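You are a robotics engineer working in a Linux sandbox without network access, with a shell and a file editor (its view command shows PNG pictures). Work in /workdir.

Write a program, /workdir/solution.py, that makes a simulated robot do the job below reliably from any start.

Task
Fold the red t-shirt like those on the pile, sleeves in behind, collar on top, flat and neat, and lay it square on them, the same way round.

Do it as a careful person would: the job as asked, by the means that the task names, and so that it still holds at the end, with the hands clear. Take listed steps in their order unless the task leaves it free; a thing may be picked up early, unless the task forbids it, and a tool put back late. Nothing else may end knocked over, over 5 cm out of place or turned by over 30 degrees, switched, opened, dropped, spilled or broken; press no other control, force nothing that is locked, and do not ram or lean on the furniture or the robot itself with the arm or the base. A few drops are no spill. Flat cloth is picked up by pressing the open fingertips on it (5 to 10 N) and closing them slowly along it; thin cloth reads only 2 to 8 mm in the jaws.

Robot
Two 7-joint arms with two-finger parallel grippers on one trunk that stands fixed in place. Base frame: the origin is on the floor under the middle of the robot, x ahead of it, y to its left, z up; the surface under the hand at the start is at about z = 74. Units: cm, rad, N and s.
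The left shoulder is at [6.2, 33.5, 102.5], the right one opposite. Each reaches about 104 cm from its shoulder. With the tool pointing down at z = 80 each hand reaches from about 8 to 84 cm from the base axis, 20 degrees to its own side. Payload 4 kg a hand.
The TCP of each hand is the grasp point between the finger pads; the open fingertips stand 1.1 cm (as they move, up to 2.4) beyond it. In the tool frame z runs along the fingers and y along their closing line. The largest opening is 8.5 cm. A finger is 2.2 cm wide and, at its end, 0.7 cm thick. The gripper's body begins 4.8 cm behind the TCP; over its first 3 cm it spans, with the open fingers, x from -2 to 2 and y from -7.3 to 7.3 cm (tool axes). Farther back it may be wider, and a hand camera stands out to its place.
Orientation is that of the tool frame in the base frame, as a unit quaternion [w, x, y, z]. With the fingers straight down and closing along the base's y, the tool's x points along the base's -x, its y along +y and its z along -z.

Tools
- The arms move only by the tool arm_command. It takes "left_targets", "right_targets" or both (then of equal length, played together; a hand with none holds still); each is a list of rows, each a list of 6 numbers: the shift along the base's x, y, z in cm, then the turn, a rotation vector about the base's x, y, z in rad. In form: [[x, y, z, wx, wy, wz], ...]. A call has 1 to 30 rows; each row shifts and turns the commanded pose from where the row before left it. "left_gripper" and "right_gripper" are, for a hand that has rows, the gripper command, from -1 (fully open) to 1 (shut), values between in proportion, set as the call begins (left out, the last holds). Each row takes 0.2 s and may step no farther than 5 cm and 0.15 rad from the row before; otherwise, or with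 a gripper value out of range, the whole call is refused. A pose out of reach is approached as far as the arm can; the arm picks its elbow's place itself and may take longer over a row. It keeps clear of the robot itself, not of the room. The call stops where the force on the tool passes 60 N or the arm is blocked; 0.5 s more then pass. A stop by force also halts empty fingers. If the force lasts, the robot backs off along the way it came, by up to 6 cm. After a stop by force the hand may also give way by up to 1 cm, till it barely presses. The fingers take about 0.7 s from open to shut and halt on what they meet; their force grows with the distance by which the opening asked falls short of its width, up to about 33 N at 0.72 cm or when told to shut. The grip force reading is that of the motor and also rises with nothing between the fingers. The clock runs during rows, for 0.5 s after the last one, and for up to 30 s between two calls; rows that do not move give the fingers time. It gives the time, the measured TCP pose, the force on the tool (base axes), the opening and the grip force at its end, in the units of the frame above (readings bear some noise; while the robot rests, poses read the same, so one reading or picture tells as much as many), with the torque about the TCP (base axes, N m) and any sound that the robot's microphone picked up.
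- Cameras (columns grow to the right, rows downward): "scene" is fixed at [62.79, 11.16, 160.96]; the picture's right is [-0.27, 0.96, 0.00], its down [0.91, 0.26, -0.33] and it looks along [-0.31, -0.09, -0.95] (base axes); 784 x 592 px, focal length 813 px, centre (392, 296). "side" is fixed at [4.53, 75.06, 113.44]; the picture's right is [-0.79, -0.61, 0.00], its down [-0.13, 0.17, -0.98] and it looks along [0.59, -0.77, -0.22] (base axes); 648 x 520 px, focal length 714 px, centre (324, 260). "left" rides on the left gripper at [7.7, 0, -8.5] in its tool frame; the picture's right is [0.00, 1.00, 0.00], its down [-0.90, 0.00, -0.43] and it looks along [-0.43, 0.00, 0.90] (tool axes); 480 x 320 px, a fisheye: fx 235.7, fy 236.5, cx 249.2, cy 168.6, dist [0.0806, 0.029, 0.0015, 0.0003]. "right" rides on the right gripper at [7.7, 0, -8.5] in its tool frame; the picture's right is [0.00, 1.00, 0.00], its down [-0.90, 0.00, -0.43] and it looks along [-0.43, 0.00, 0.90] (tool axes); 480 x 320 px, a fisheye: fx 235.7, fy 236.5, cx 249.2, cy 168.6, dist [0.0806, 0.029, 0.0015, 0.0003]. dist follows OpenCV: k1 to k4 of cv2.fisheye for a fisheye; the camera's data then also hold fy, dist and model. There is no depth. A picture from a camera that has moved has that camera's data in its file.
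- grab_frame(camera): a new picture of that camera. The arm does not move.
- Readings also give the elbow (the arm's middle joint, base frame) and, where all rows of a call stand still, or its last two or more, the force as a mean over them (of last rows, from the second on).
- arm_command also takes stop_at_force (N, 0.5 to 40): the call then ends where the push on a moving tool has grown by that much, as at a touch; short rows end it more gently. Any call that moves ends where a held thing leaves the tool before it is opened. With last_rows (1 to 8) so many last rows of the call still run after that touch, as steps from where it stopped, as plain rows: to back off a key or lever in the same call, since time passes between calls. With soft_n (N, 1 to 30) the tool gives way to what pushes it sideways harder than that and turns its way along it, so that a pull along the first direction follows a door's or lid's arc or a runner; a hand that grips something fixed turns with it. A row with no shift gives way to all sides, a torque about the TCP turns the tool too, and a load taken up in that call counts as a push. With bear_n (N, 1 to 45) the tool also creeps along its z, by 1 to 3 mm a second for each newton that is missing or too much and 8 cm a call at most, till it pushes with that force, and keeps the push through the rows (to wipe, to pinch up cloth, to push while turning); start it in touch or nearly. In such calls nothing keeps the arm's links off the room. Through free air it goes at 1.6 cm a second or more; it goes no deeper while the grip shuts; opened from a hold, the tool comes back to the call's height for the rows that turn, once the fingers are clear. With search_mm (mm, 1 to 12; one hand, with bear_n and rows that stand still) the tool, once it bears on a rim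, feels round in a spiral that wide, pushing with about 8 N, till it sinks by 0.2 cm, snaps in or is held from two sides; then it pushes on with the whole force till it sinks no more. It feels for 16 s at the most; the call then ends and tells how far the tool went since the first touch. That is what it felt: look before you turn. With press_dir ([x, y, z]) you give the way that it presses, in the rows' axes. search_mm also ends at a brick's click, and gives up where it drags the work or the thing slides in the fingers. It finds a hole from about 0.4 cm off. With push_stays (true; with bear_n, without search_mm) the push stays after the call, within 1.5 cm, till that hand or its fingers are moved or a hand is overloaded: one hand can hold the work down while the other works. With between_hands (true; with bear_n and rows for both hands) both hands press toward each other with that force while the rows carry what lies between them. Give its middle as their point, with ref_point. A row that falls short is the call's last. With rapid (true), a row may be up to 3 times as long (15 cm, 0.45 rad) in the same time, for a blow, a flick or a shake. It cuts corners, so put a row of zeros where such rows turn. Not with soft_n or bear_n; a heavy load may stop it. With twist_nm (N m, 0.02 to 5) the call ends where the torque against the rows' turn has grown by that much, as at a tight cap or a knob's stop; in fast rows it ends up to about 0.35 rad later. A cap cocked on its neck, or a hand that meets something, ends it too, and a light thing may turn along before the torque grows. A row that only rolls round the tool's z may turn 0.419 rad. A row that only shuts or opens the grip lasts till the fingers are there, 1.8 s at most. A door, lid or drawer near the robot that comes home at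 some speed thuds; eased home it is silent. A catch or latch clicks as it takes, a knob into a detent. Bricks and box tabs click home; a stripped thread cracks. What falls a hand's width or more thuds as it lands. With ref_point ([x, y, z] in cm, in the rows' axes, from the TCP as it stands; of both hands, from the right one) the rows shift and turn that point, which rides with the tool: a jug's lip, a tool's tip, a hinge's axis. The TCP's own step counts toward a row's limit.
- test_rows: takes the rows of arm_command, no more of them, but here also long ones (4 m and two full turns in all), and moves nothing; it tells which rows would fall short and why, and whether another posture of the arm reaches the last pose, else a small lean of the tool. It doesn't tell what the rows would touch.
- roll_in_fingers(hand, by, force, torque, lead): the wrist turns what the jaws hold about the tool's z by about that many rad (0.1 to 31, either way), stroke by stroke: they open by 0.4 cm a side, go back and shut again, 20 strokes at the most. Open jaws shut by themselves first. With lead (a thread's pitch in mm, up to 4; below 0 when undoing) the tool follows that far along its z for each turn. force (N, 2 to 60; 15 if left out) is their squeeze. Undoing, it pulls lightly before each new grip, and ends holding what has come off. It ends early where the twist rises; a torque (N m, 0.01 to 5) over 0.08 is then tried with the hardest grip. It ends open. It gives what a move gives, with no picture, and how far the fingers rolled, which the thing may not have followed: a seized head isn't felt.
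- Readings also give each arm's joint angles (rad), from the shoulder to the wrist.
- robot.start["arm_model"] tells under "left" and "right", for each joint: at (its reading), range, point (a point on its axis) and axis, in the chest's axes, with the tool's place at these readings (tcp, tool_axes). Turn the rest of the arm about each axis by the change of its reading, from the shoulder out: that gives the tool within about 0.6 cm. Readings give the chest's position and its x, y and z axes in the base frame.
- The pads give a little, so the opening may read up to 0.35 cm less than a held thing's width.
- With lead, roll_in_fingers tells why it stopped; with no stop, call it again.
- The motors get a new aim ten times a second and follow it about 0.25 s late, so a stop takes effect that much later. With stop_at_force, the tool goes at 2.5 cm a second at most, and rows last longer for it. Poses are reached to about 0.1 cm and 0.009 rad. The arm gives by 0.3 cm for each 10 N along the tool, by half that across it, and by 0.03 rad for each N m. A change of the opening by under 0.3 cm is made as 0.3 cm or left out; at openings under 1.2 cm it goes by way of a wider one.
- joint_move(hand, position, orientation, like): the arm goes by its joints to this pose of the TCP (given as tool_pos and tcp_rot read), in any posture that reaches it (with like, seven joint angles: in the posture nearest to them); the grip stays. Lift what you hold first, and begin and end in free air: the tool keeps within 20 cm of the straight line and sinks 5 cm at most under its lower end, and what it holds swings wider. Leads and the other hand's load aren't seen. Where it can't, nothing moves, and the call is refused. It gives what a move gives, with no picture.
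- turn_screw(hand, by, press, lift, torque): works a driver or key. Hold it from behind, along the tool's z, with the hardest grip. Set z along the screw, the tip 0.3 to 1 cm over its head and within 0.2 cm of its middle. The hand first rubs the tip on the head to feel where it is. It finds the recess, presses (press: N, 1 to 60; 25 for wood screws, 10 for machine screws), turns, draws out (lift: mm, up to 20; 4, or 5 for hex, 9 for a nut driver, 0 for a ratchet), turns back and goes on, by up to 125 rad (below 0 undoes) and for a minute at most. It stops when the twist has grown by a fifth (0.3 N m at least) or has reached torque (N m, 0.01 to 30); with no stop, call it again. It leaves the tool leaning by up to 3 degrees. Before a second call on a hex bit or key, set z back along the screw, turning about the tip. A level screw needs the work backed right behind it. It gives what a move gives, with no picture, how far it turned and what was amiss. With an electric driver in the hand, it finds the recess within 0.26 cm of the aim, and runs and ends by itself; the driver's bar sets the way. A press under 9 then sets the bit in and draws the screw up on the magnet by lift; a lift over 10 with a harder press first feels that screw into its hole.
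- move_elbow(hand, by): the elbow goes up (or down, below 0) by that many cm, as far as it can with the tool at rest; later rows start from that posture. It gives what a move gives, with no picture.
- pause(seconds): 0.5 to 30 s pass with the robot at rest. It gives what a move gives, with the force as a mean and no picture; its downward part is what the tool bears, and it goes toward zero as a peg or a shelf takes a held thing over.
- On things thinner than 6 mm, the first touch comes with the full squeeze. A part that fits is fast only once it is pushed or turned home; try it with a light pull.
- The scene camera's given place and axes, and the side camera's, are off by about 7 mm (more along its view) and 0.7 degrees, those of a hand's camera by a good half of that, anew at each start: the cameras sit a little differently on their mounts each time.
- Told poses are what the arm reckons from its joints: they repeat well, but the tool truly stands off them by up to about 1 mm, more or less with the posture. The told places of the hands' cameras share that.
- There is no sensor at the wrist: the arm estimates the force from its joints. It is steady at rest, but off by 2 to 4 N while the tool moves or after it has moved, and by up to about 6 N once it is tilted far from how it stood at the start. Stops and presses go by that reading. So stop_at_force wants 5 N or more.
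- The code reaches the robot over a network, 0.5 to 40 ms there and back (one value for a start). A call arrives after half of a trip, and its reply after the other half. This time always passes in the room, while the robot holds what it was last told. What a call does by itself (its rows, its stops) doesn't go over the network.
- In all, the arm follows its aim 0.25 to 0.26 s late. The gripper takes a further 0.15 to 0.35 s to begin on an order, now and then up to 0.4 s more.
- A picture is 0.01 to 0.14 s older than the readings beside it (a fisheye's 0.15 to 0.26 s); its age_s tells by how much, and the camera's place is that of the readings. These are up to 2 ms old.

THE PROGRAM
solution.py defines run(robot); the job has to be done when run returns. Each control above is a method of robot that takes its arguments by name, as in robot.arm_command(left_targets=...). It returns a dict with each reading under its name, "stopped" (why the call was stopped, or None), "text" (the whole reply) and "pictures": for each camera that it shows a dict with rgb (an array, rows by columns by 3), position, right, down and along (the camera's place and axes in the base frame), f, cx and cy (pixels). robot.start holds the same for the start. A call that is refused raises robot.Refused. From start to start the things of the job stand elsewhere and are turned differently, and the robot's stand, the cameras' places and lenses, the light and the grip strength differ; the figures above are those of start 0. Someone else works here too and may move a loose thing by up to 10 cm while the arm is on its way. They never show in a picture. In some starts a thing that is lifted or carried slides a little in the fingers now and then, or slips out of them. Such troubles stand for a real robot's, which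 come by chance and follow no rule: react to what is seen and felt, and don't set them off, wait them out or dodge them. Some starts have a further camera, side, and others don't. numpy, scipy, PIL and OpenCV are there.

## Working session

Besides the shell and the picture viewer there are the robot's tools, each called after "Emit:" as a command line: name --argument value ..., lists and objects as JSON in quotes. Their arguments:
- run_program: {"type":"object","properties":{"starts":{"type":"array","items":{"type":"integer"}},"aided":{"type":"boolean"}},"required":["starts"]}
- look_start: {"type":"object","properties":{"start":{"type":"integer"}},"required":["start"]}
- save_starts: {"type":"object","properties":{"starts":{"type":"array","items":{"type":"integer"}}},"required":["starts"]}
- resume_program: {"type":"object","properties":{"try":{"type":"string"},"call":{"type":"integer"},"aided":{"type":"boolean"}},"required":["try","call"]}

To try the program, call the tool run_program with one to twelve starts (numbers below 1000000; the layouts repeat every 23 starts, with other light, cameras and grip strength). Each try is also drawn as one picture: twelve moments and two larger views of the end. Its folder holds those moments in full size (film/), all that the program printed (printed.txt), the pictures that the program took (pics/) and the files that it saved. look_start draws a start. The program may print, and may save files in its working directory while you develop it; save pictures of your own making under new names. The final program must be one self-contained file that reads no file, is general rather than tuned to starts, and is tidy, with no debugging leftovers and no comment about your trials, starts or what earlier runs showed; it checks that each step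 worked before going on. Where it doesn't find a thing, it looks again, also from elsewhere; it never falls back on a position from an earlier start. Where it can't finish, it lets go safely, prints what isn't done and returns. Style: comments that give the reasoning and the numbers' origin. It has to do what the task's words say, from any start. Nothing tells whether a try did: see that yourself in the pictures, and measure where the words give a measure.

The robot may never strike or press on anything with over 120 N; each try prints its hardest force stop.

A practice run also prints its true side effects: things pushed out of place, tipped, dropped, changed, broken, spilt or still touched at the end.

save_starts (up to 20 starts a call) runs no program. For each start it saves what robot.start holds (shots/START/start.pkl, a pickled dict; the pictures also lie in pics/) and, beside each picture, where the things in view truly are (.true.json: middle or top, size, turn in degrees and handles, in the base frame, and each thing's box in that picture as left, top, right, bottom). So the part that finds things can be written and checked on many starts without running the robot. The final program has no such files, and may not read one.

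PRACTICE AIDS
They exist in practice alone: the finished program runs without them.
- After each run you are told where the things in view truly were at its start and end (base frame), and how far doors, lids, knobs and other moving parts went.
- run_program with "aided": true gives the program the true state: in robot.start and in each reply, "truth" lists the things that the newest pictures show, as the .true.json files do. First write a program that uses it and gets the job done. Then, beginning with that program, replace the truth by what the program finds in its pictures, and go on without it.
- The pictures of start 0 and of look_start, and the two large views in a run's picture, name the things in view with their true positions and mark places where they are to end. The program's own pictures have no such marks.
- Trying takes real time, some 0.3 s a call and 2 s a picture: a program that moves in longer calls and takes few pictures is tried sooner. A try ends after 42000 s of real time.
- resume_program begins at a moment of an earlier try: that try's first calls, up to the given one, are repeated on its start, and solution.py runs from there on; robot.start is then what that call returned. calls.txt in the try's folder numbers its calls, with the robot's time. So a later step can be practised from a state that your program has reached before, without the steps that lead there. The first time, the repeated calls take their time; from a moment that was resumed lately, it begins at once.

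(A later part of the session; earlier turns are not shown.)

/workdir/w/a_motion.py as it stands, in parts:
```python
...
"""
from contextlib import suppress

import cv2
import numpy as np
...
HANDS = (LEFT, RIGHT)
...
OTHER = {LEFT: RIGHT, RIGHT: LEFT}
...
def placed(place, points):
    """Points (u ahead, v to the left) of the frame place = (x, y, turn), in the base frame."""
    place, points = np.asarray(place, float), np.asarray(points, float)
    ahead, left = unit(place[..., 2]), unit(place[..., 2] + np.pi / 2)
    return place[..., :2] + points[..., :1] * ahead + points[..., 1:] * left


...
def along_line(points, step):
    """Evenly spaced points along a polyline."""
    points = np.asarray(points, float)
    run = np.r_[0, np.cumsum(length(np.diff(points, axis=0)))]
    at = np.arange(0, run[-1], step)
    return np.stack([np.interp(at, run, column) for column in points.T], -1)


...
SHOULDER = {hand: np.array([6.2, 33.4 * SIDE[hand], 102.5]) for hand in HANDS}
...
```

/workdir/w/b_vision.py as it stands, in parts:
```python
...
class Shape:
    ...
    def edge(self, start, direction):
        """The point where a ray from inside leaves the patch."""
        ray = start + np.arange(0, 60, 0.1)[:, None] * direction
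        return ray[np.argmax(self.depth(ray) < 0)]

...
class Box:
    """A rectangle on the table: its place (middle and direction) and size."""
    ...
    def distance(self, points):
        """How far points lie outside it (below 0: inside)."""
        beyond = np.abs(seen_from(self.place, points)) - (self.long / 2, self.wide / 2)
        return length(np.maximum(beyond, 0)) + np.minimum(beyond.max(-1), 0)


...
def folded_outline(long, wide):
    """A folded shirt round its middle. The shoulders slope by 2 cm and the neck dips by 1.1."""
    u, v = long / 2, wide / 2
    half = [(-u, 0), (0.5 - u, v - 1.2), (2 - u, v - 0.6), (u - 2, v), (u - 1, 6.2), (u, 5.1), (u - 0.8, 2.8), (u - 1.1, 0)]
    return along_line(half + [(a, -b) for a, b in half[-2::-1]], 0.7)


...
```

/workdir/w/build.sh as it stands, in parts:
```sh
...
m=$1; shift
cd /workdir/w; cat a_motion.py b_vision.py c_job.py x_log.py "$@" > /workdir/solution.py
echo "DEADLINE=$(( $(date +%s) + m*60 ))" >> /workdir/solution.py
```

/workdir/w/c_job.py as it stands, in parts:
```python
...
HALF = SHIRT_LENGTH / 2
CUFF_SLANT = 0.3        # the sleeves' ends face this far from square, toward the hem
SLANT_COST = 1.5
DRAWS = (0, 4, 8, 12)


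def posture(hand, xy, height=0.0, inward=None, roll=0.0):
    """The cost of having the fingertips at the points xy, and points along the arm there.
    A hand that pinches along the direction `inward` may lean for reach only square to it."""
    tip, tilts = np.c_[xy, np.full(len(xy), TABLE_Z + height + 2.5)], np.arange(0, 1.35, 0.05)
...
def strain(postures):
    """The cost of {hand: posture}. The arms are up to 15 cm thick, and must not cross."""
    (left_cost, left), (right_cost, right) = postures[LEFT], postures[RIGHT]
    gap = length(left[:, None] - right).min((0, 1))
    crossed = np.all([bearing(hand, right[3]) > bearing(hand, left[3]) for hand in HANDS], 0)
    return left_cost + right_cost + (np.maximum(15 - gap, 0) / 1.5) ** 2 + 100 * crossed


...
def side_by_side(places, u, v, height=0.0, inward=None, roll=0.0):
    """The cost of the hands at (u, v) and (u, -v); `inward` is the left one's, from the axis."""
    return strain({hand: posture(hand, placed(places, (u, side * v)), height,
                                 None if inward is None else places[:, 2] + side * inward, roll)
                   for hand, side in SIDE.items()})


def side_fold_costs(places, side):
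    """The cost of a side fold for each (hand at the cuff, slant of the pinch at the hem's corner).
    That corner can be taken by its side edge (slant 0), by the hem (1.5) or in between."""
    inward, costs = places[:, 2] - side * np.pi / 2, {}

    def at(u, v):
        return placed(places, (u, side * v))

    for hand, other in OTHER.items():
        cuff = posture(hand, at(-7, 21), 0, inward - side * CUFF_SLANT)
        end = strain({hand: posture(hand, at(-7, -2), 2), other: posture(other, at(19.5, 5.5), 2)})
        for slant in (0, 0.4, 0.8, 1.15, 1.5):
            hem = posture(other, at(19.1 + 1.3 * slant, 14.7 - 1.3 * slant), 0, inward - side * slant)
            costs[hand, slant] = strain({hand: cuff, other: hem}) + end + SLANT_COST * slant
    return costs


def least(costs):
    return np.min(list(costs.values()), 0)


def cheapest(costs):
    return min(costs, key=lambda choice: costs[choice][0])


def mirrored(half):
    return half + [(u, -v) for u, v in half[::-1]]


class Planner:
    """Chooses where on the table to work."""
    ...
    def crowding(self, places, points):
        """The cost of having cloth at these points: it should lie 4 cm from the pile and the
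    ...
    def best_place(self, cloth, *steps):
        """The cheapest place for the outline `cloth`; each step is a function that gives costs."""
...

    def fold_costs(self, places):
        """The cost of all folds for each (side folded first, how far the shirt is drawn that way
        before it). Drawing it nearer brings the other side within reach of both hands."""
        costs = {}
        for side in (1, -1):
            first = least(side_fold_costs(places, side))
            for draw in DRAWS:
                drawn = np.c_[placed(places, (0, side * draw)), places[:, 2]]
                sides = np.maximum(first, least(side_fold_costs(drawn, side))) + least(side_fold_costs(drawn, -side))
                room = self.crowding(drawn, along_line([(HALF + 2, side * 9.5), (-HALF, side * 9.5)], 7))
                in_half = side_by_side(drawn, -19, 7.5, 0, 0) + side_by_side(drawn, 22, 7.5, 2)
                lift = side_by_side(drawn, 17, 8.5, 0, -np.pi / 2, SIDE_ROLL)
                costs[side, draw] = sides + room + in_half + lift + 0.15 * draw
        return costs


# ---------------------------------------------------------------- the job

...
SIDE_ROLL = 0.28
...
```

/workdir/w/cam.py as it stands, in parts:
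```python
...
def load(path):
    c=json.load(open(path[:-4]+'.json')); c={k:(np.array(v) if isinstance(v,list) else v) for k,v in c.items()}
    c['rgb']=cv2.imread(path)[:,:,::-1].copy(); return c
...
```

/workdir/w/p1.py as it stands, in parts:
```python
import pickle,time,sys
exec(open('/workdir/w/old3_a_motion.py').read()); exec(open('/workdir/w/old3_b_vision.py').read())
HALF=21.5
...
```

```bash
cd /workdir/w; for f in a_motion b_vision c_job; do cp $f.py old4_$f.py; done; cat p3.py; cat mock2.py
```

```text
import pickle,time,sys
for f in ('a_motion','b_vision','c_job'): exec(open(f'/workdir/w/{f}.py').read())
exec(sys.argv[1])
for k in map(int,sys.argv[2:]):
    try: d=pickle.load(open(f'/workdir/w/scenes/{k}.pkl','rb'))
    except: d=dict(hull=np.array([(27,-73),(97,-73),(97,63),(27,63)]),pile=np.array([47.5,-30.7,-.03]))
    (cx,cy),(w,h),a=cv2.minAreaRect(np.float32(d['hull'])); table=Box(np.array([cx,cy,np.radians(a)]),w,h); pile=Box(d['pile'],21.7,18)
    P=Planner(table,pile); t0=time.time()
    c=mirrored([(HALF + 2, 16), (0, 17), (-10, 24), (-HALF - 4, 16)])
    f=lambda p: side_by_side(p, 20, 13.5, 1) + side_by_side(p, -28, 13.5, 44) + side_by_side(p, -15, 16.5, 0, 0)
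    p=P.best_place(c,f,lambda p: least(P.fold_costs(p)))[None]
    fc=P.fold_costs(p); side,draw=cheapest(fc); q=np.c_[placed(p,(0,side*draw)),p[:,2]]
    s1,s2=side_fold_costs(p,side),side_fold_costs(q,-side)
    print(k,p[0].round(1),'room %.1f lay %.1f fold %.1f'%(P.crowding(p,along_line(c+c[:1],7))[0],f(p)[0],least(fc)[0]),side,draw,cheapest(s1),least(s1).round(1),cheapest(s2),least(s2).round(1),'%.0fs'%(time.time()-t0),flush=True)
"""stand-in robot with a drawn scene, for catching coding, reach and clearance errors"""
import pickle,json,sys,os,numpy as np,cv2,runpy
from scipy.spatial.transform import Rotation as Rot
SH={'left':np.array([6.2,33.4,102.5]),'right':np.array([6.2,-33.4,102.5])}
U=lambda a:np.array([np.cos(a),np.sin(a)])
def pl(p,pts): pts=np.array(pts,float); return p[:2]+pts[:,:1]*U(p[2])+pts[:,1:]*U(p[2]+np.pi/2)
def sym(h): return h+[(a,-b) for a,b in h[::-1]]
FLAT=sym([(-21.5,0),(-21.5,15.3),(3.3,15.3),(2.6,19.8),(11,24.2),(17.3,13),(20.3,6.4),(21.5,5.3),(19.9,0)])
PILE=sym([(-11,0),(-11,8.9),(8.8,8.9),(9.8,6.2),(11,5.1),(9.4,0)])
cc,rr=np.meshgrid(np.arange(480.),np.arange(320.)); a=(cc-249.2)/235.7; b=(rr-168.6)/236.5; td=np.hypot(a,b)+1e-9
T=np.linspace(0,1.4,500); th=np.interp(td,T*(1+.0806*T**2+.029*T**4+.0015*T**6+.0003*T**8),T)
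RAY=np.dstack([np.sin(th)*a/td,np.sin(th)*b/td,np.cos(th)])
def segd(a,b,c,d):
    t=np.linspace(0,1,12)[:,None]; return np.linalg.norm((a+(b-a)*t)[:,None]-(c+(d-c)*t)[None],axis=-1).min()
class Robot:
    class Refused(Exception): pass
    def __init__(s,n):
        s.start=pickle.load(open(f'/workdir/shots/{n}/start.pkl','rb')); s.r=dict(s.start); s.r['text']='time'; s.g={'left':8.5,'right':8.5}
        f=f'/workdir/w/scenes/{n}.pkl'
        if os.path.exists(f): d=pickle.load(open(f,'rb')); s.hull,s.pile,s.red=d['hull'],d['pile'],d['heap']
        else: s.hull=np.array([(27,-73),(97,-73),(97,63),(27,63)]); s.pile=np.array([47.5,-30.7,-.03]); s.red=pl(np.array([51,-1,0.]),[(10,-10),(3,12),(-11,3),(-6,-8)])
        s.stage=0; s.name=''; s.worst={}; s.shut={}; s.awake=0; s.last=-9; s.start['truth']=s.truth(); s.start['pictures']={}; s.pose=None; s.high=np.zeros(2)
    def truth(s): return [dict(name='red t-shirt',own_corners=[[0,0,0]]*4,neck=[0,0,0],lies_open=0,top_z=0),dict(name='folded teal t-shirt',centre=s.pile[:2].tolist(),yaw=np.degrees(s.pile[2])-90)]
    def joint_move(s,hand,position,orientation,like):
        s.r=dict(s.r); s.r[hand+'_tool_pos']=position; s.r[hand+'_tcp_rot']=orientation; s.r[hand+'_joint angles']=like; return s.r
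    def note(s,k,v):
        if v>s.worst.get(k,(-1e9,))[0]: s.worst[k]=(round(float(v),2),s.name[:9],s.r['time'])
    def limbs(s,h,p,M):
        z=M.as_matrix()[:,2]; w=p-30.95*z; d=w-SH[h]; L=np.linalg.norm(d); s.note('stretch',L); s.note('-near',-L); s.r['time']>4 and s.note('-sing',-np.linalg.norm(d-(0,0,42.1)))
        a=np.arccos(np.clip((L*L+31.45**2-42.1**2)/(2*L*31.45),-1,1)); u=d/L; v=np.array([0,0,1.])-u*u[2]; v/=np.linalg.norm(v)
        fore=u*np.cos(a)-v*np.sin(a); s.note('j6',np.arccos(fore@z))
        ax=np.cross(fore,z); x0=np.cross(z,ax); x=M.as_matrix()[:,0]
        if s.r['time']>8 and np.linalg.norm(ax)>.3: s.note('j7',abs(np.arctan2(np.cross(x0,x)@z,x0@x)))
        for q in ((7.7+2,0,-8.5),(0,6.5,-5.5),(0,-6.5,-5.5)):
            q=p+M.apply(q); s.note('-low',74-q[2])
        c=p+M.apply((8,0,-9)); hull=np.float32(s.hull)
        for q in (c,p):
            if q[0]>60 or q[1]>45: s.note('outside',-cv2.pointPolygonTest(hull,(float(q[0]),float(q[1])),True))
        return [(p-4*z,w),(w,w-31.45*fore),(p-9*z,c-M.apply((3,0,0)))]
    def arm_command(s,**a):
        r=dict(s.r); r['stopped']=None; P={}; hs=[h for h in SH if h+'_targets' in a]; n=len(a[hs[0]+'_targets']); json.dumps(a)
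        for h in SH: q=r[h+'_tcp_rot']; P[h]=[np.array(r[h+'_tool_pos'],float),Rot.from_quat(q[1:]+q[:1])]
        opened=[]
        for h in hs:
            assert len(a[h+'_targets'])==n<=30
            if h+'_gripper' in a:
                assert -1<=a[h+'_gripper']<=1; w=(1-a[h+'_gripper'])*4.25
                if w==0 and P[h][0][2]<82: s.shut[h]=P[h][0][:2]+2.4*P[h][1].apply((0,0,1))[:2]
                elif w>0 and h in s.shut: opened.append(h)
                r[h+'_gripper_width']=w if w>0 else .3
        if len(opened)==2: s.released({h:P[h][0][:2]+2.4*P[h][1].apply((0,0,1))[:2] for h in SH})
        if len(opened)==1 and s.stage==0: s.red=pl(np.r_[P['right'][0][:2],s.dirn],[(2,0),(-30,7),(-42,2),(-30,-7)])
        for h in opened: del s.shut[h]
        for i in range(n):
            for h in hs:
                w=a[h+'_targets'][i]; k=3 if a.get('rapid') else 1; assert np.linalg.norm(w[:3])<=5*k and np.linalg.norm(w[3:])<=.15*k
                P[h]=[P[h][0]+w[:3],Rot.from_rotvec(w[3:])*P[h][1]]
                if 'stop_at_force' in a:
                    top=78.2 if np.linalg.norm(P[h][0][:2]-s.pile[:2])<9 else 74
                    if P[h][0][2]<top+2.4: P[h][0][2]=top+2.4; r['stopped']='touch'
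                elif n==1 and abs(w[2]+.4)<1e-3: P[h][0][2]+=.4
            if len(s.shut)==2 and P['left'][0][2]>100: s.high=(P['left'][0][:2]+P['right'][0][:2])/2
            A,B=(s.limbs(h,*P[h]) for h in SH); G=np.array([[segd(*x,*y) for x in A] for y in B]); s.note("-gap",-G.min()); G.min()<11.5 and os.environ.get("V") and print(s.name,s.r["time"],i,n,G.round(0).tolist(),*[(P[h][0].round(0).tolist(),P[h][1].apply((0,0,1))[:2].round(2).tolist(),P[h][1].apply((1,0,0))[:2].round(1).tolist()) for h in SH])
            if r['stopped']: break
        for h in SH:
            q=P[h][1].as_quat().tolist(); r[h+'_tool_pos']=P[h][0].tolist(); r[h+'_tcp_rot']=q[3:]+q[:3]; r[h+'_elbow']=s.limbs(h,*P[h])[1][1].tolist()
        if len(s.shut)==1 and s.stage==0:
            h=next(iter(s.shut)); p=P[h][0][:2]; d=p-np.array(s.r[h+'_tool_pos'][:2])
            s.dirn=np.arctan2(d[1],d[0])
            if 84<P[h][0][2]<88 and 4<np.linalg.norm(d)<12: s.red=pl(np.r_[p,np.arctan2(d[1],d[0])],[(0,0),(-30,7),(-42,2),(-30,-7)])
        for h in SH: r[h+'_force']=[0,0,33*max(0,(78.2 if np.linalg.norm(P[h][0][:2]-s.pile[:2])<9 else 74)+2.4-P[h][0][2])]
        dt=.5+.2*n; r['time']=round(r['time']+dt,1)
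        if s.shut: s.last=r['time']; s.awake+=dt
        s.r=r; return r
    def released(s,P):
        m=(P['left']+P['right'])/2; d=P['left']-P['right']; t=np.arctan2(d[1],d[0])-np.pi/2; s.stage+=1; s.awake+=2.5
        way=np.sign((m-s.high)@U(t))
        k=1
        if s.stage==1: s.k=k; s.red=pl(np.r_[m,t],np.array([(4,22),(0,17),(1,-20),(-1,-23),(-22,-8),(-22,-12),(-32,-8),(-25,9)])*(1,k))
        if s.stage==2: s.red=pl(np.r_[m,t],np.array(sym([(2,0),(2,22),(-4,16),(-27,15),(-27,0)]))*(way,1))
        if s.stage==3: s.under=way<0; s.pose=np.r_[m-19.8*way*U(t),t]; s.local=np.array(FLAT)*(-way,1); s.red=pl(s.pose,s.local)
    def on_begin(s,m,job): s.name=m
    def on_end(s,m,job):
        if m=='fold_side':
            s.pose=job.place.copy(); s.local[:,1]=np.minimum(s.local[:,1],9.4) if job.folded[-1]>0 else np.maximum(s.local[:,1],-9.4); s.red=pl(s.pose,s.local)
        if m=='fold_in_half': s.red=pl(job.place,np.array(PILE)*(1.02,1.07))
        if m=='lay_on_pile': s.stage=8; s.red=pl(s.pile,PILE)
    def grab_frame(s,camera):
        h=camera; q=s.r[h+'_tcp_rot']; M=Rot.from_quat(q[1:]+q[:1]); pos=s.r[h+'_tool_pos']+M.apply((7.7,0,-8.5))
        ax=M.apply([(0,1,0),(-.903,0,-.43),(-.43,0,.903)]); ray=RAY@ax; im=np.full((320,480,3),(150,145,130),np.uint8)
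        for poly,z,col in ((s.hull,74,(200,160,110)),(pl(s.pile,PILE),77.2,(60,140,130)),(s.red,79 if s.stage>=8 else 74.4,(170,65,60))):
            m=np.zeros((2400,2400),np.uint8); cv2.fillPoly(m,[np.int32(np.array(poly)*10+1200)],1)
            t=(z-pos[2])/np.minimum(ray[...,2],-1e-3); xy=np.int32(np.clip((pos[:2]+ray[...,:2]*t[...,None])*10+1200,0,2399)); im[m[xy[...,1],xy[...,0]]>0]=col
        im=np.uint8(np.clip(im+np.random.randn(320,480,3)*3,0,255))
        return {'truth':s.truth(),'pictures':{h:dict(rgb=im,position=pos.tolist(),right=ax[0].tolist(),down=ax[1].tolist(),along=ax[2].tolist(),f=235.7,fy=236.5,cx=249.2,cy=168.6,dist=[.0806,.029,.0015,.0003],model='fisheye')}}
if __name__=='__main__':
    for n in sys.argv[1:]:
        d=f'/tmp/mock/{n}'; os.system(f'rm -rf {d}; mkdir -p {d}'); os.chdir(d)
        r=Robot(int(n)); runpy.run_path('/workdir/solution.py')['run'](r); print(n,'st',r.stage,'aw',round(r.awake),*[f'{k}={v[0]}@{v[1]}' for k,v in r.worst.items()],*[l[6:].strip().replace(', ',',') for l in open('log.txt') if l.startswith(('place','choice'))],flush=True)
```

```bash
cd /workdir/w; python3 - <<'E'
import re
s=open('c_job.py').read()
a=s.index('def side_fold_costs'); b=s.index('def least(')
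s=s[:a]+s[b:]
s=s.replace('''CUFF_SLANT = 0.3        # the sleeves' ends face this far from square, toward the hem
SLANT_COST = 1.5
DRAWS = (0, 4, 8, 12)
''','''CUFF_SLANT = 0.3        # the sleeves' ends face this far from square, toward the hem
# The hem's corner is best pinched by its side edge. A slanting pinch reaches farther, but the hand
# has to turn by twice the slant in the fold, which twists the corner: {slant: cost}.
HEM_SLANTS = {0: 0, 0.4: 2, 0.8: 6}
# The shirt is taken by its sides three times, and drawn that way: {distance: cost} for each time.
# A sleeve is tucked under by up to 5 cm, and unrolls as the shirt moves off it by twice that.
DRAWS = ({8: 1.5, 11: 0, 14: 0.3, 17: 0.6, 20: 0.9}, {8: 1.5, 11: 0, 14: 0.3, 17: 0.6}, {0: 0, 3: 1, 6: 1.3, 9: 1.6, 12: 1.9})
''')
a=s.index('    def fold_costs('); b=s.index('# ---------------------------------------------------------------- the job')
s=s[:a]+'''    def fold_costs(self, places, taken):
        """The cost of all that is left to do, for each way of taking the next side: (side, draw,
        hand at the cuff, slant at the hem). `taken` lists the sides taken so far."""

        @cache
        def at(hand, u, v, height=0, inward=None):
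            return posture(hand, placed(places, (u, v)), height, None if inward is None else places[:, 2] + inward)

        @cache
        def pinching(hand, side, axis, slant):
            cuff = at(hand, -7, axis + side * 21, 0, -side * (np.pi / 2 + CUFF_SLANT))
            hem = at(OTHER[hand], 19.1 + 1.3 * slant, axis + side * (14.7 - 1.3 * slant), 0, -side * (np.pi / 2 + slant))
            return strain({hand: cuff, OTHER[hand]: hem})

        @cache
        def holding(hand, cuff, hem):
            return strain({hand: at(hand, -7, cuff, 2), OTHER[hand]: at(OTHER[hand], 19.5, hem, 2)})

        @cache
        def room(side, axis):
            return self.crowding(places, [(u, axis + side * v) for u, v in ((HALF, 17), (8, 15), (-7, 20), (-16, 14))])

        def ways(count, side, axis):
            costs = {}
            for draw, price in DRAWS[count].items():
                drawn = axis + side * draw
                later = price + room(side, drawn) + rest(count + 1, -side, drawn)
                for hand in HANDS:
                    moves = holding(hand, drawn + side * 21, drawn + side * 14.7)
                    if count:
                        moves = moves + holding(hand, drawn - side * 2, drawn + side * 5.5)
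                    for slant, twist in HEM_SLANTS.items():
                        costs[side, draw, hand, slant] = (pinching(hand, side, axis, slant) + twist * (1 if count else 0.1)
                                                          + moves + later)
            return costs

        @cache
        def rest(count, side, axis):
            if count < len(DRAWS):
                return least(ways(count, side, axis))
            return self.packet_costs(np.c_[placed(places, (0, axis)), places[:, 2]])

        return ways(len(taken), -taken[-1], 0) if taken else {**ways(0, 1, 0), **ways(0, -1, 0)}

    def packet_costs(self, places):
        """The cost of folding in half and lifting. The fingers go as far as 8 cm beyond the hem."""
        near = np.min([self.pile.distance(placed(places, (HALF + 8, v))) for v in (-9, 0, 9)], 0)
        return (side_by_side(places, -19, 7.5, 0, 0) + side_by_side(places, 23, 7.5, 2) + 3 * np.maximum(2 - near, 0) ** 2
                + side_by_side(places, 18.5, 8, 0, -np.pi / 2, SIDE_ROLL) + self.crowding(places, mirrored([(HALF + 4, 10)])))


'''+s[b:]
open('c_job.py','w').write(s)
s=open('a_motion.py').read()
s=s.replace('from contextlib import suppress\n','from contextlib import suppress\nfrom functools import cache\n')
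open('a_motion.py','w').write(s)
E
cat > p3.py <<'E'
import pickle,time,sys
for f in ('a_motion','b_vision','c_job'): exec(open(f'/workdir/w/{f}.py').read())
exec(sys.argv[1])
for k in map(int,sys.argv[2:]):
    try: d=pickle.load(open(f'/workdir/w/scenes/{k}.pkl','rb'))
    except: d=dict(hull=np.array([(27,-73),(97,-73),(97,63),(27,63)]),pile=np.array([47.5,-30.7,-.03]))
    (cx,cy),(w,h),a=cv2.minAreaRect(np.float32(d['hull'])); table=Box(np.array([cx,cy,np.radians(a)]),w,h); pile=Box(d['pile'],21.7,18)
    P=Planner(table,pile); t0=time.time()
    c=mirrored([(HALF + 2, 16), (0, 17), (-10, 22), (-HALF - 4, 14)])
    f=lambda p: side_by_side(p, 20, 13.5, 1) + side_by_side(p, -28, 13.5, 44)
    p=P.best_place(c,f,lambda p: least(P.fold_costs(p,[])))[None]
    print(k,p[0].round(1),'room %.1f lay %.1f'%(P.crowding(p,along_line(c+c[:1],7))[0],f(p)[0]),end=' ')
    taken=[]
    for i in range(3):
        fc=P.fold_costs(p,taken); w=cheapest(fc); print(w,least(fc).round(1),end=' '); taken.append(w[0]); p=np.c_[placed(p,(0,w[0]*w[1])),p[:,2]]
    print(P.packet_costs(p).round(1),'%.0fs'%(time.time()-t0),flush=True)
E
python3 --version; (python3 p3.py "" 0 1 4 13 14 19 > /tmp/o1 &  python3 p3.py "" 22 2 12 16 10 3; wait; cat /tmp/o1)
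```

```text
Python 3.13.15
22 [72.   8.   0.4] room 0.3 lay 1.4 (1, 20, 'right', 0.8) [23.5] (-1, 14, 'right', 0) [16.8] (1, 0, 'right', 0) [10.9] [9.7] 8s
2 [62.  -4.   0.5] room 0.2 lay 0.0 (1, 14, 'right', 0) [0.8] (-1, 11, 'right', 0) [0.3] (1, 0, 'right', 0) [0.2] [0.2] 19s
12 [58.   2.  -0.5] room 0.1 lay 0.0 (-1, 11, 'left', 0) [0.] (1, 11, 'left', 0) [0.] (-1, 0, 'left', 0) [0.] [0.] 17s
16 [52.  -6.   0.3] room 0.0 lay 0.0 (1, 11, 'right', 0) [0.] (-1, 11, 'right', 0) [0.] (1, 0, 'right', 0) [0.] [0.] 17s
10 [52.  -6.   0.3] room 0.0 lay 0.0 (1, 11, 'right', 0) [0.] (-1, 11, 'right', 0) [0.] (1, 0, 'right', 0) [0.] [0.] 22s
3 [58.   8.   0.5] room 0.0 lay 0.0 (1, 11, 'right', 0) [0.6] (-1, 11, 'right', 0) [0.6] (1, 0, 'right', 0) [0.4] [0.4] 12s
0 [58.  18.   0.5] room 0.2 lay 0.0 (1, 11, 'right', 0) [5.1] (-1, 14, 'right', 0) [5.1] (1, 0, 'right', 0) [1.8] [1.8] 13s
1 [66.  36.  -1.1] room 0.0 lay 5.8 (-1, 8, 'left', 0) [33.5] (1, 8, 'left', 0.8) [30.1] (-1, 6, 'left', 0) [9.8] [8.3] 6s
4 [66.  16.   0.6] room 2.0 lay 2.0 (1, 11, 'right', 0) [12.2] (-1, 11, 'right', 0) [11.4] (1, 0, 'right', 0) [10.6] [10.6] 10s
13 [ 74.  -34.    1.1] room 6.3 lay 6.8 (1, 14, 'right', 0.8) [123.9] (-1, 8, 'right', 0.8) [45.6] (1, 3, 'right', 0) [19.2] [13.9] 4s
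14 [62.  22.   0.5] room 1.7 lay 1.0 (1, 11, 'right', 0) [12.9] (-1, 11, 'right', 0) [11.9] (1, 0, 'right', 0) [9.] [8.] 9s
19 [64.  30.   0.3] room 10.3 lay 2.6 (-1, 20, 'right', 0) [61.7] (1, 17, 'right', 0) [41.9] (-1, 0, 'right', 0) [39.3] [16.9] 4s
```

```bash
cd /workdir/w; cat > p4.py <<'E'
import pickle,time,sys
for f in ('a_motion','b_vision','c_job'): exec(open(f'/workdir/w/{f}.py').read())
ims=[]
FLAT=mirrored([(21.5,0),(21.5,15.3),(-3.3,15.3),(-2.6,19.8),(-11,24.2),(-17.3,13),(-20.3,6.4),(-21.5,5.3),(-19.9,0)])
for a in sys.argv[1:]:
    k,*ps=a.split(':'); d=pickle.load(open(f'/workdir/w/scenes/{k}.pkl','rb'))
    im=np.full((480,640,3),255,np.uint8); px=lambda p:np.int32(np.c_[320-3*np.atleast_2d(p)[:,1],440-3*np.atleast_2d(p)[:,0]])
    cv2.polylines(im,[px(np.array(d['hull'],float))],1,(0,100,200),1); cv2.fillPoly(im,[px(placed(d['pile'],folded_outline(22.9,18.9)))],(150,150,0))
    for h,c in (('left',(255,0,0)),('right',(0,160,0))):
        for r in (2,33,70.8,80.6,89.6): cv2.circle(im,tuple(px(SHOULDER[h][:2])[0].tolist()),int(3*r),c,1)
    for p in ps: cv2.polylines(im,[px(placed(np.array(eval(p),float),FLAT))],1,(0,0,255),1)
    cv2.putText(im,k,(5,20),0,.7,(0,0,0),2); ims.append(im)
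while len(ims)%3: ims.append(ims[0]*0)
cv2.imwrite('s.png',np.vstack([np.hstack(ims[i:i+3]) for i in range(0,len(ims),3)]))
E
python3 p4.py 1:66,36,-1.1 13:74,-34,1.1 19:64,30,.3 22:72,8,.4 4:66,16,.6 14:62,22,.5
```

```text
(no output)
```

View /workdir/w/s.png

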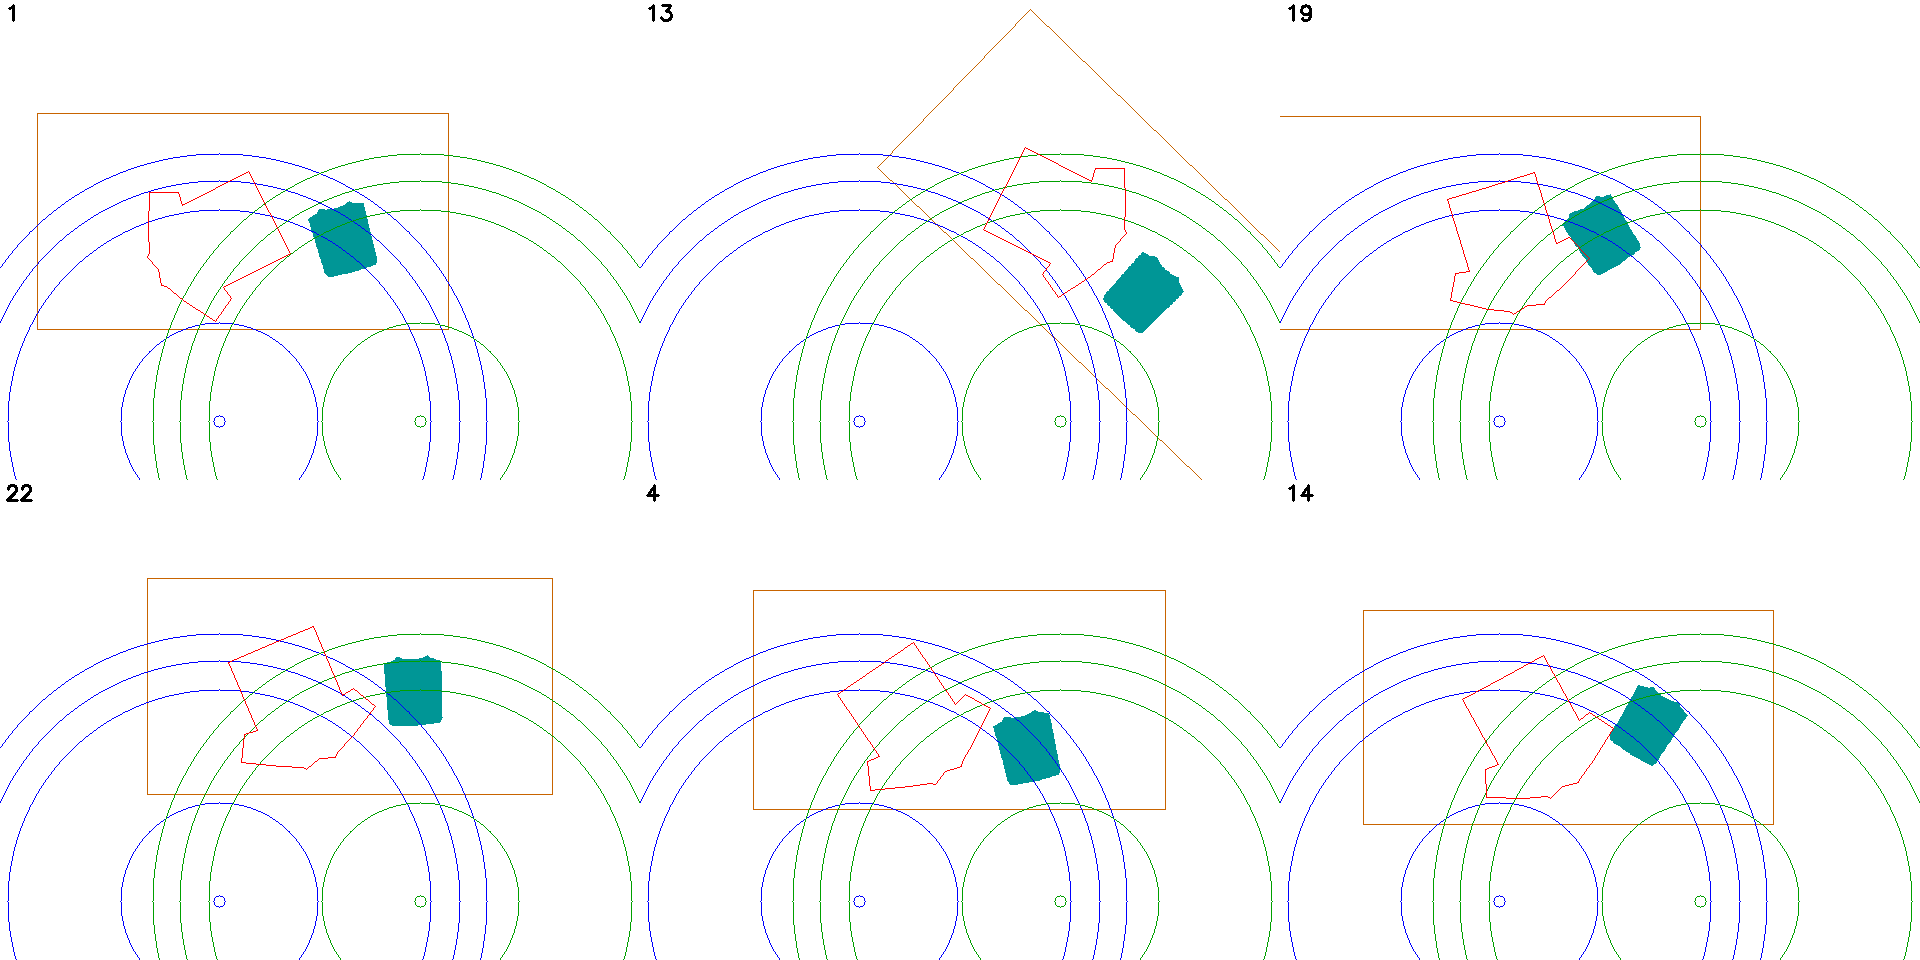

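```bash
cd /workdir; ls; ls w; wc -l w/a_motion.py w/b_vision.py w/c_job.py; cat w/a_motion.py
```

```text
pics
runs
shots
solution.py
start0
w
a_motion.py
b_vision.py
build.sh
c_job.py
cam.py
crop.py
e2.py
e3.py
lib0.py
m_scene0.png
m_scene1.png
mock.py
mock2.py
mock3.py
mont.py
o1.png
o1.py
old2_a_motion.py
old2_c_job.py
old3_a_motion.py
old3_b_vision.py
old3_c_job.py
old4_a_motion.py
old4_b_vision.py
old4_c_job.py
old_c_job.py
p1.py
p2.py
p3.py
p4.py
ps.log
q1.py
q2.py
red.py
s.png
s2.png
scenes
sheet.py
t1.py
t2.py
t3.py
t4.py
t5.py
t6.py
t7.py
t8.py
t9.py
v6.py
v6b.py
x_b4.py
x_b5.py
x_b6.py
x_b7.py
x_cal.py
x_e1.py
x_e2.py
x_log.py
x_p1.py
x_res.py
x_survey.py
x_under.py
x_var.py
z1.png
z1.py
  262 w/a_motion.py
  287 w/b_vision.py
  794 w/c_job.py
 1343 total
"""Folds the red t-shirt and lays it on the pile.

The heap is drawn out and spread by its corners till the hem lies free. Hung by the hem, the shirt
is laid flat on its face. Both sides are folded onto its back and the shoulders onto the hem, and
both hands carry it to the pile. Lengths are in cm, angles in rad.
"""
from contextlib import suppress
from functools import cache

import cv2
import numpy as np
from scipy.spatial.transform import Rotation

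LEFT, RIGHT = "left", "right"
HANDS = (LEFT, RIGHT)
SIDE = {LEFT: 1, RIGHT: -1}
OTHER = {LEFT: RIGHT, RIGHT: LEFT}
UP = np.array([0.0, 0.0, 1.0])


class Mishap(Exception):
    """A step did not work as planned; the job starts again from a fresh look."""


class Missed(Mishap):
    """The cloth was not where the fingers went for it; the step can be tried again."""


def require(condition, otherwise):
    if not condition:
        raise Mishap(otherwise)


# ---------------------------------------------------------------- plane geometry

def unit(a):
    return np.stack([np.cos(a), np.sin(a)], -1)


def angle(v):
    v = np.asarray(v)
    return np.arctan2(v[..., 1], v[..., 0])


def wrap(a):
    return (a + np.pi) % (2 * np.pi) - np.pi


def length(v):
    return np.linalg.norm(v, axis=-1)


def placed(place, points):
    """Points (u ahead, v to the left) of the frame place = (x, y, turn), in the base frame."""
    place, points = np.asarray(place, float), np.asarray(points, float)
    ahead, left = unit(place[..., 2]), unit(place[..., 2] + np.pi / 2)
    return place[..., :2] + points[..., :1] * ahead + points[..., 1:] * left


def seen_from(place, points):
    """The inverse of placed."""
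    d = np.asarray(points, float) - place[:2]
    return np.stack([d @ unit(place[2]), d @ unit(place[2] + np.pi / 2)], -1)


def ahead_of(place, by):
    return place + np.r_[by * unit(place[2]), 0]


def lattice(us, vs):
    return np.stack(np.meshgrid(us, vs, indexing="ij"), -1)


def along_line(points, step):
    """Evenly spaced points along a polyline."""
    points = np.asarray(points, float)
    run = np.r_[0, np.cumsum(length(np.diff(points, axis=0)))]
    at = np.arange(0, run[-1], step)
    return np.stack([np.interp(at, run, column) for column in points.T], -1)


# ---------------------------------------------------------------- the arms
# A pose is (x, y, z, heading, lean x, lean y): the place of the shut fingertips, the compass
# direction of the camera's side of the hand, and how far the fingers point away from straight down.

SHOULDER = {hand: np.array([6.2, 33.4 * SIDE[hand], 102.5]) for hand in HANDS}
UPPER_ARM, FOREARM, HAND_LENGTH = 42.1, 31.45, 33.35    # from the joints of the arm model
FULL_STRETCH = 71.0                                     # shoulder to wrist; the elbow is straight at 73.5
TIP = 2.4                                               # shut fingertips beyond the TCP
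CAMERA = np.array([7.7, 0.0, -8.5 - TIP])               # from the fingertips, in tool axes
WIDE_OPEN = 8.5


def tool_axes(pose):
    c, s = unit(pose[3])
    straight_down = np.array([[c, s, 0], [s, -c, 0], [0, 0, -1.0]])
    return Rotation.from_rotvec([pose[5], -pose[4], 0]).as_matrix() @ straight_down


def bearing(hand, point):
    return angle(np.asarray(point)[..., :2] - SHOULDER[hand][:2])


def raised(pose, by):
    return pose + np.array([0, 0, by, 0, 0, 0])


def nearer_hand(point):
    return min(HANDS, key=lambda hand: length(point - SHOULDER[hand][:2]))


def wrist(point, lean):
    tilt = length(lean)[..., None]
    return point - HAND_LENGTH * np.concatenate([lean * np.sinc(tilt / np.pi), -np.cos(tilt)], -1)


def stretch(hand, point, lean):
    return length(wrist(point, lean) - SHOULDER[hand])


def cramp(hand, point, lean):
    """How far the wrist is too near. The elbow shuts at 30 cm, and an upright upper arm makes
    the shoulder spin round: the wrist keeps 7.5 cm more than a forearm from that elbow."""
    arm = wrist(point, lean) - SHOULDER[hand]
    return np.maximum(np.maximum(33 - length(arm), FOREARM + 7.5 - length(arm - UPPER_ARM * UP)), 0)


def in_air(hand, xy, z, heading, lean=(0.0, 0.0)):
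    """The pose at a point with the given lean, changed along the arm as little as reach allows."""
    point, extra = np.r_[xy, z], np.arange(-0.9, 1.8, 0.01)
    leans = lean + extra[:, None] * unit(bearing(hand, xy))
    need = stretch(hand, point, leans)
    beyond = np.maximum(need - max(69.0, need.min() + 0.6), 0) + cramp(hand, point, leans)
    return np.r_[point, heading, leans[np.argmin(beyond + np.abs(extra))]]


def facing_out(hand, xy, heading, later=0.0):
    """Of the two headings along a line, the one that points away from the shoulder halfway
    through a later turn of the wrist."""
    out = bearing(hand, xy) - later / 2
    return out + (heading - out + np.pi / 2) % np.pi - np.pi / 2


def on_cloth(hand, xy, z, heading, opening, lean=np.zeros(2)):
    """The pose that sets the open fingers down at height z, or None if out of reach.

    To reach farther the hand adds to the given lean only square to its closing line, which keeps
    both tips at their heights; where that is not enough, its heading gives way toward the arm's.
    """
    pitch, roll = lean @ unit(heading), lean @ unit(heading + np.pi / 2)
    short = np.interp(opening, [0, 2, 4, 6, 8.5], [0, 0.05, 0.23, 0.55, 1.3])    # open fingers are shorter
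    z += (opening / 2 + 0.35) * abs(np.sin(roll)) - short
    off = heading - bearing(hand, xy)
    way = 1 if abs(off) < np.pi / 2 else -1
    for share, most in ((0, 0.6), (0.25, 0.6), (0.5, 0.6), (0.75, 0.7), (1, 1.1)):
        turned = heading - share * ((off + np.pi / 2) % np.pi - np.pi / 2)
        # Leaning back by over 0.6 rad would bring the camera down on the table.
        for tilt in way * np.arange(way * pitch, most if way > 0 else 0.6, 0.02):
            # A leaning finger, 2.2 cm wide, stands on one corner.
            point = np.r_[xy + 0.5 * np.clip(4 * tilt, -1, 1) * unit(turned), z + 1.1 * abs(np.sin(tilt))]
            lean = tilt * unit(turned) + roll * unit(turned + np.pi / 2)
            if max(stretch(hand, point + dz * UP, lean) for dz in (0, 2.5)) < FULL_STRETCH:
                return np.r_[point, turned, lean]
    return None


class Arms:
    """Moves the hands through poses and keeps track of where they were sent."""

    def __init__(self, robot):
        self.robot, self.reading = robot, robot.start
        self.aim = {hand: self.unwound(hand) for hand in HANDS}
        self.mount = {hand: np.zeros(6) for hand in HANDS}

    def call(self, control, **arguments):
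        try:
            self.reading = control(**arguments)
        except self.robot.Refused as refusal:
            raise Mishap("a move was refused: %s" % refusal) from None

    def unwound(self, hand):
        """The measured pose; the last joint tells which way round its heading is wound."""
        wound = -SIDE[hand] * self.reading[hand + "_joint angles"][6]
        return self.measured(hand, bearing(hand, self.reading[hand + "_tool_pos"]) + wound)

    def untangle(self):
        """An arm whose shoulder is turned round backward soon meets its limits: turn it forward."""
        for hand in HANDS:
            if abs(self.reading[hand + "_joint angles"][0]) > 1.5:
                pose = np.r_[SHOULDER[hand] + (40, 0, 4), 0, 0, 0]
                turn = np.roll(Rotation.from_matrix(tool_axes(pose)).as_quat(), 1)
                self.call(self.robot.joint_move, hand=hand, position=(pose[:3] + TIP * UP).tolist(),
                          orientation=turn.tolist(), like=[0, 0.35, 0, 1.45, 0, 1.4, 0])
                self.aim[hand] = self.unwound(hand)

    def measured(self, hand, heading):
        axes = Rotation.from_quat(np.roll(self.reading[hand + "_tcp_rot"], -1)).as_matrix()
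        fingers = axes[:, 2]
        lean = unit(angle(fingers)) * np.arccos(np.clip(-fingers[2], -1, 1))
        upright = Rotation.from_rotvec([-lean[1], lean[0], 0]).apply(axes[:, 0])
        tip = self.reading[hand + "_tool_pos"] + TIP * fingers
        return np.r_[tip, heading + wrap(angle(upright) - heading), lean]

    def opening(self, hand):
        return self.reading[hand + "_gripper_width"]

    def holds(self, hand):
        """Shut fingers read 0 when empty, and from 0.07 to 1 with cloth between them."""
        return 0.03 < self.opening(hand) < 1.8

    @staticmethod
    def rows(start, end, count):
        poses = np.linspace(start, end, count + 1)
        axes = np.array([tool_axes(pose) for pose in poses])
        shifts = np.diff(poses[:, :3] - TIP * axes[:, :, 2], axis=0)
        turns = Rotation.from_matrix(axes[1:] @ axes[:-1].transpose(0, 2, 1)).as_rotvec()
        return np.hstack([shifts, turns])

    def move(self, paths, opening=None, **options):
        """Takes each hand through its list of poses, all in step; opening is set at the start."""
        rows, sent = {hand: [] for hand in paths}, {hand: [self.aim[hand]] for hand in paths}
        for poses in zip(*paths.values()):
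            count = 1
            while True:
                leg = {h: self.rows(sent[h][-1], pose, count) for h, pose in zip(paths, poses)}
                every = np.vstack(list(leg.values()))
                excess = max(length(every[:, :3]).max() / 4.95, length(every[:, 3:]).max() / 0.148)
                if excess <= 1:
                    break
                count = max(count + 1, int(count * excess))
            for hand, pose in zip(paths, poses):
                rows[hand] += leg[hand].tolist()
                sent[hand] += list(np.linspace(sent[hand][-1], pose, count + 1)[1:])
        total = len(sent[hand]) - 1
        if opening is not None:
            options.update({hand + "_gripper": 1 - 2 * opening / WIDE_OPEN for hand in paths})
        for first in range(0, total, 30):
            last = min(first + 30, total)
            targets = {hand + "_targets": rows[hand][first:last] for hand in paths}
            self.call(self.robot.arm_command, **targets, **options)
            trouble = self.reading["stopped"] or ("out of reach" in self.reading["text"] and "out of reach")
            for hand in paths:
                goal = sent[hand][last]
                reached = self.measured(hand, (sent[hand][first][3] + goal[3]) / 2)
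                if length(reached[:3] - goal[:3]) > 2:
                    trouble = trouble or "the %s hand fell short" % hand
            for hand in paths:
                passed = np.array(sent[hand][first:last + 1])
                nearest = passed[np.argmin(length(passed[:, :3] - self.reading[hand + "_tool_pos"]))]
                self.aim[hand] = self.measured(hand, nearest[3]) if trouble else passed[-1]
            require(not trouble, trouble)

    def picture(self, hand):
        """A picture by this hand's camera, with balls that cover the other arm."""
        shot = dict(self.robot.grab_frame(camera=hand)["pictures"][hand], hand=hand)
        pose = self.aim[OTHER[hand]]
        axes = tool_axes(pose)
        limb = [pose[:3] - 4 * axes[:, 2], pose[:3] - HAND_LENGTH * axes[:, 2],
                self.reading[OTHER[hand] + "_elbow"], SHOULDER[OTHER[hand]]]
        shot["balls"] = [(point, 7.5) for point in along_line(limb, 7)] + [(pose[:3] + axes @ CAMERA, 5)]
        return remounted(shot, self.mount[hand])
```

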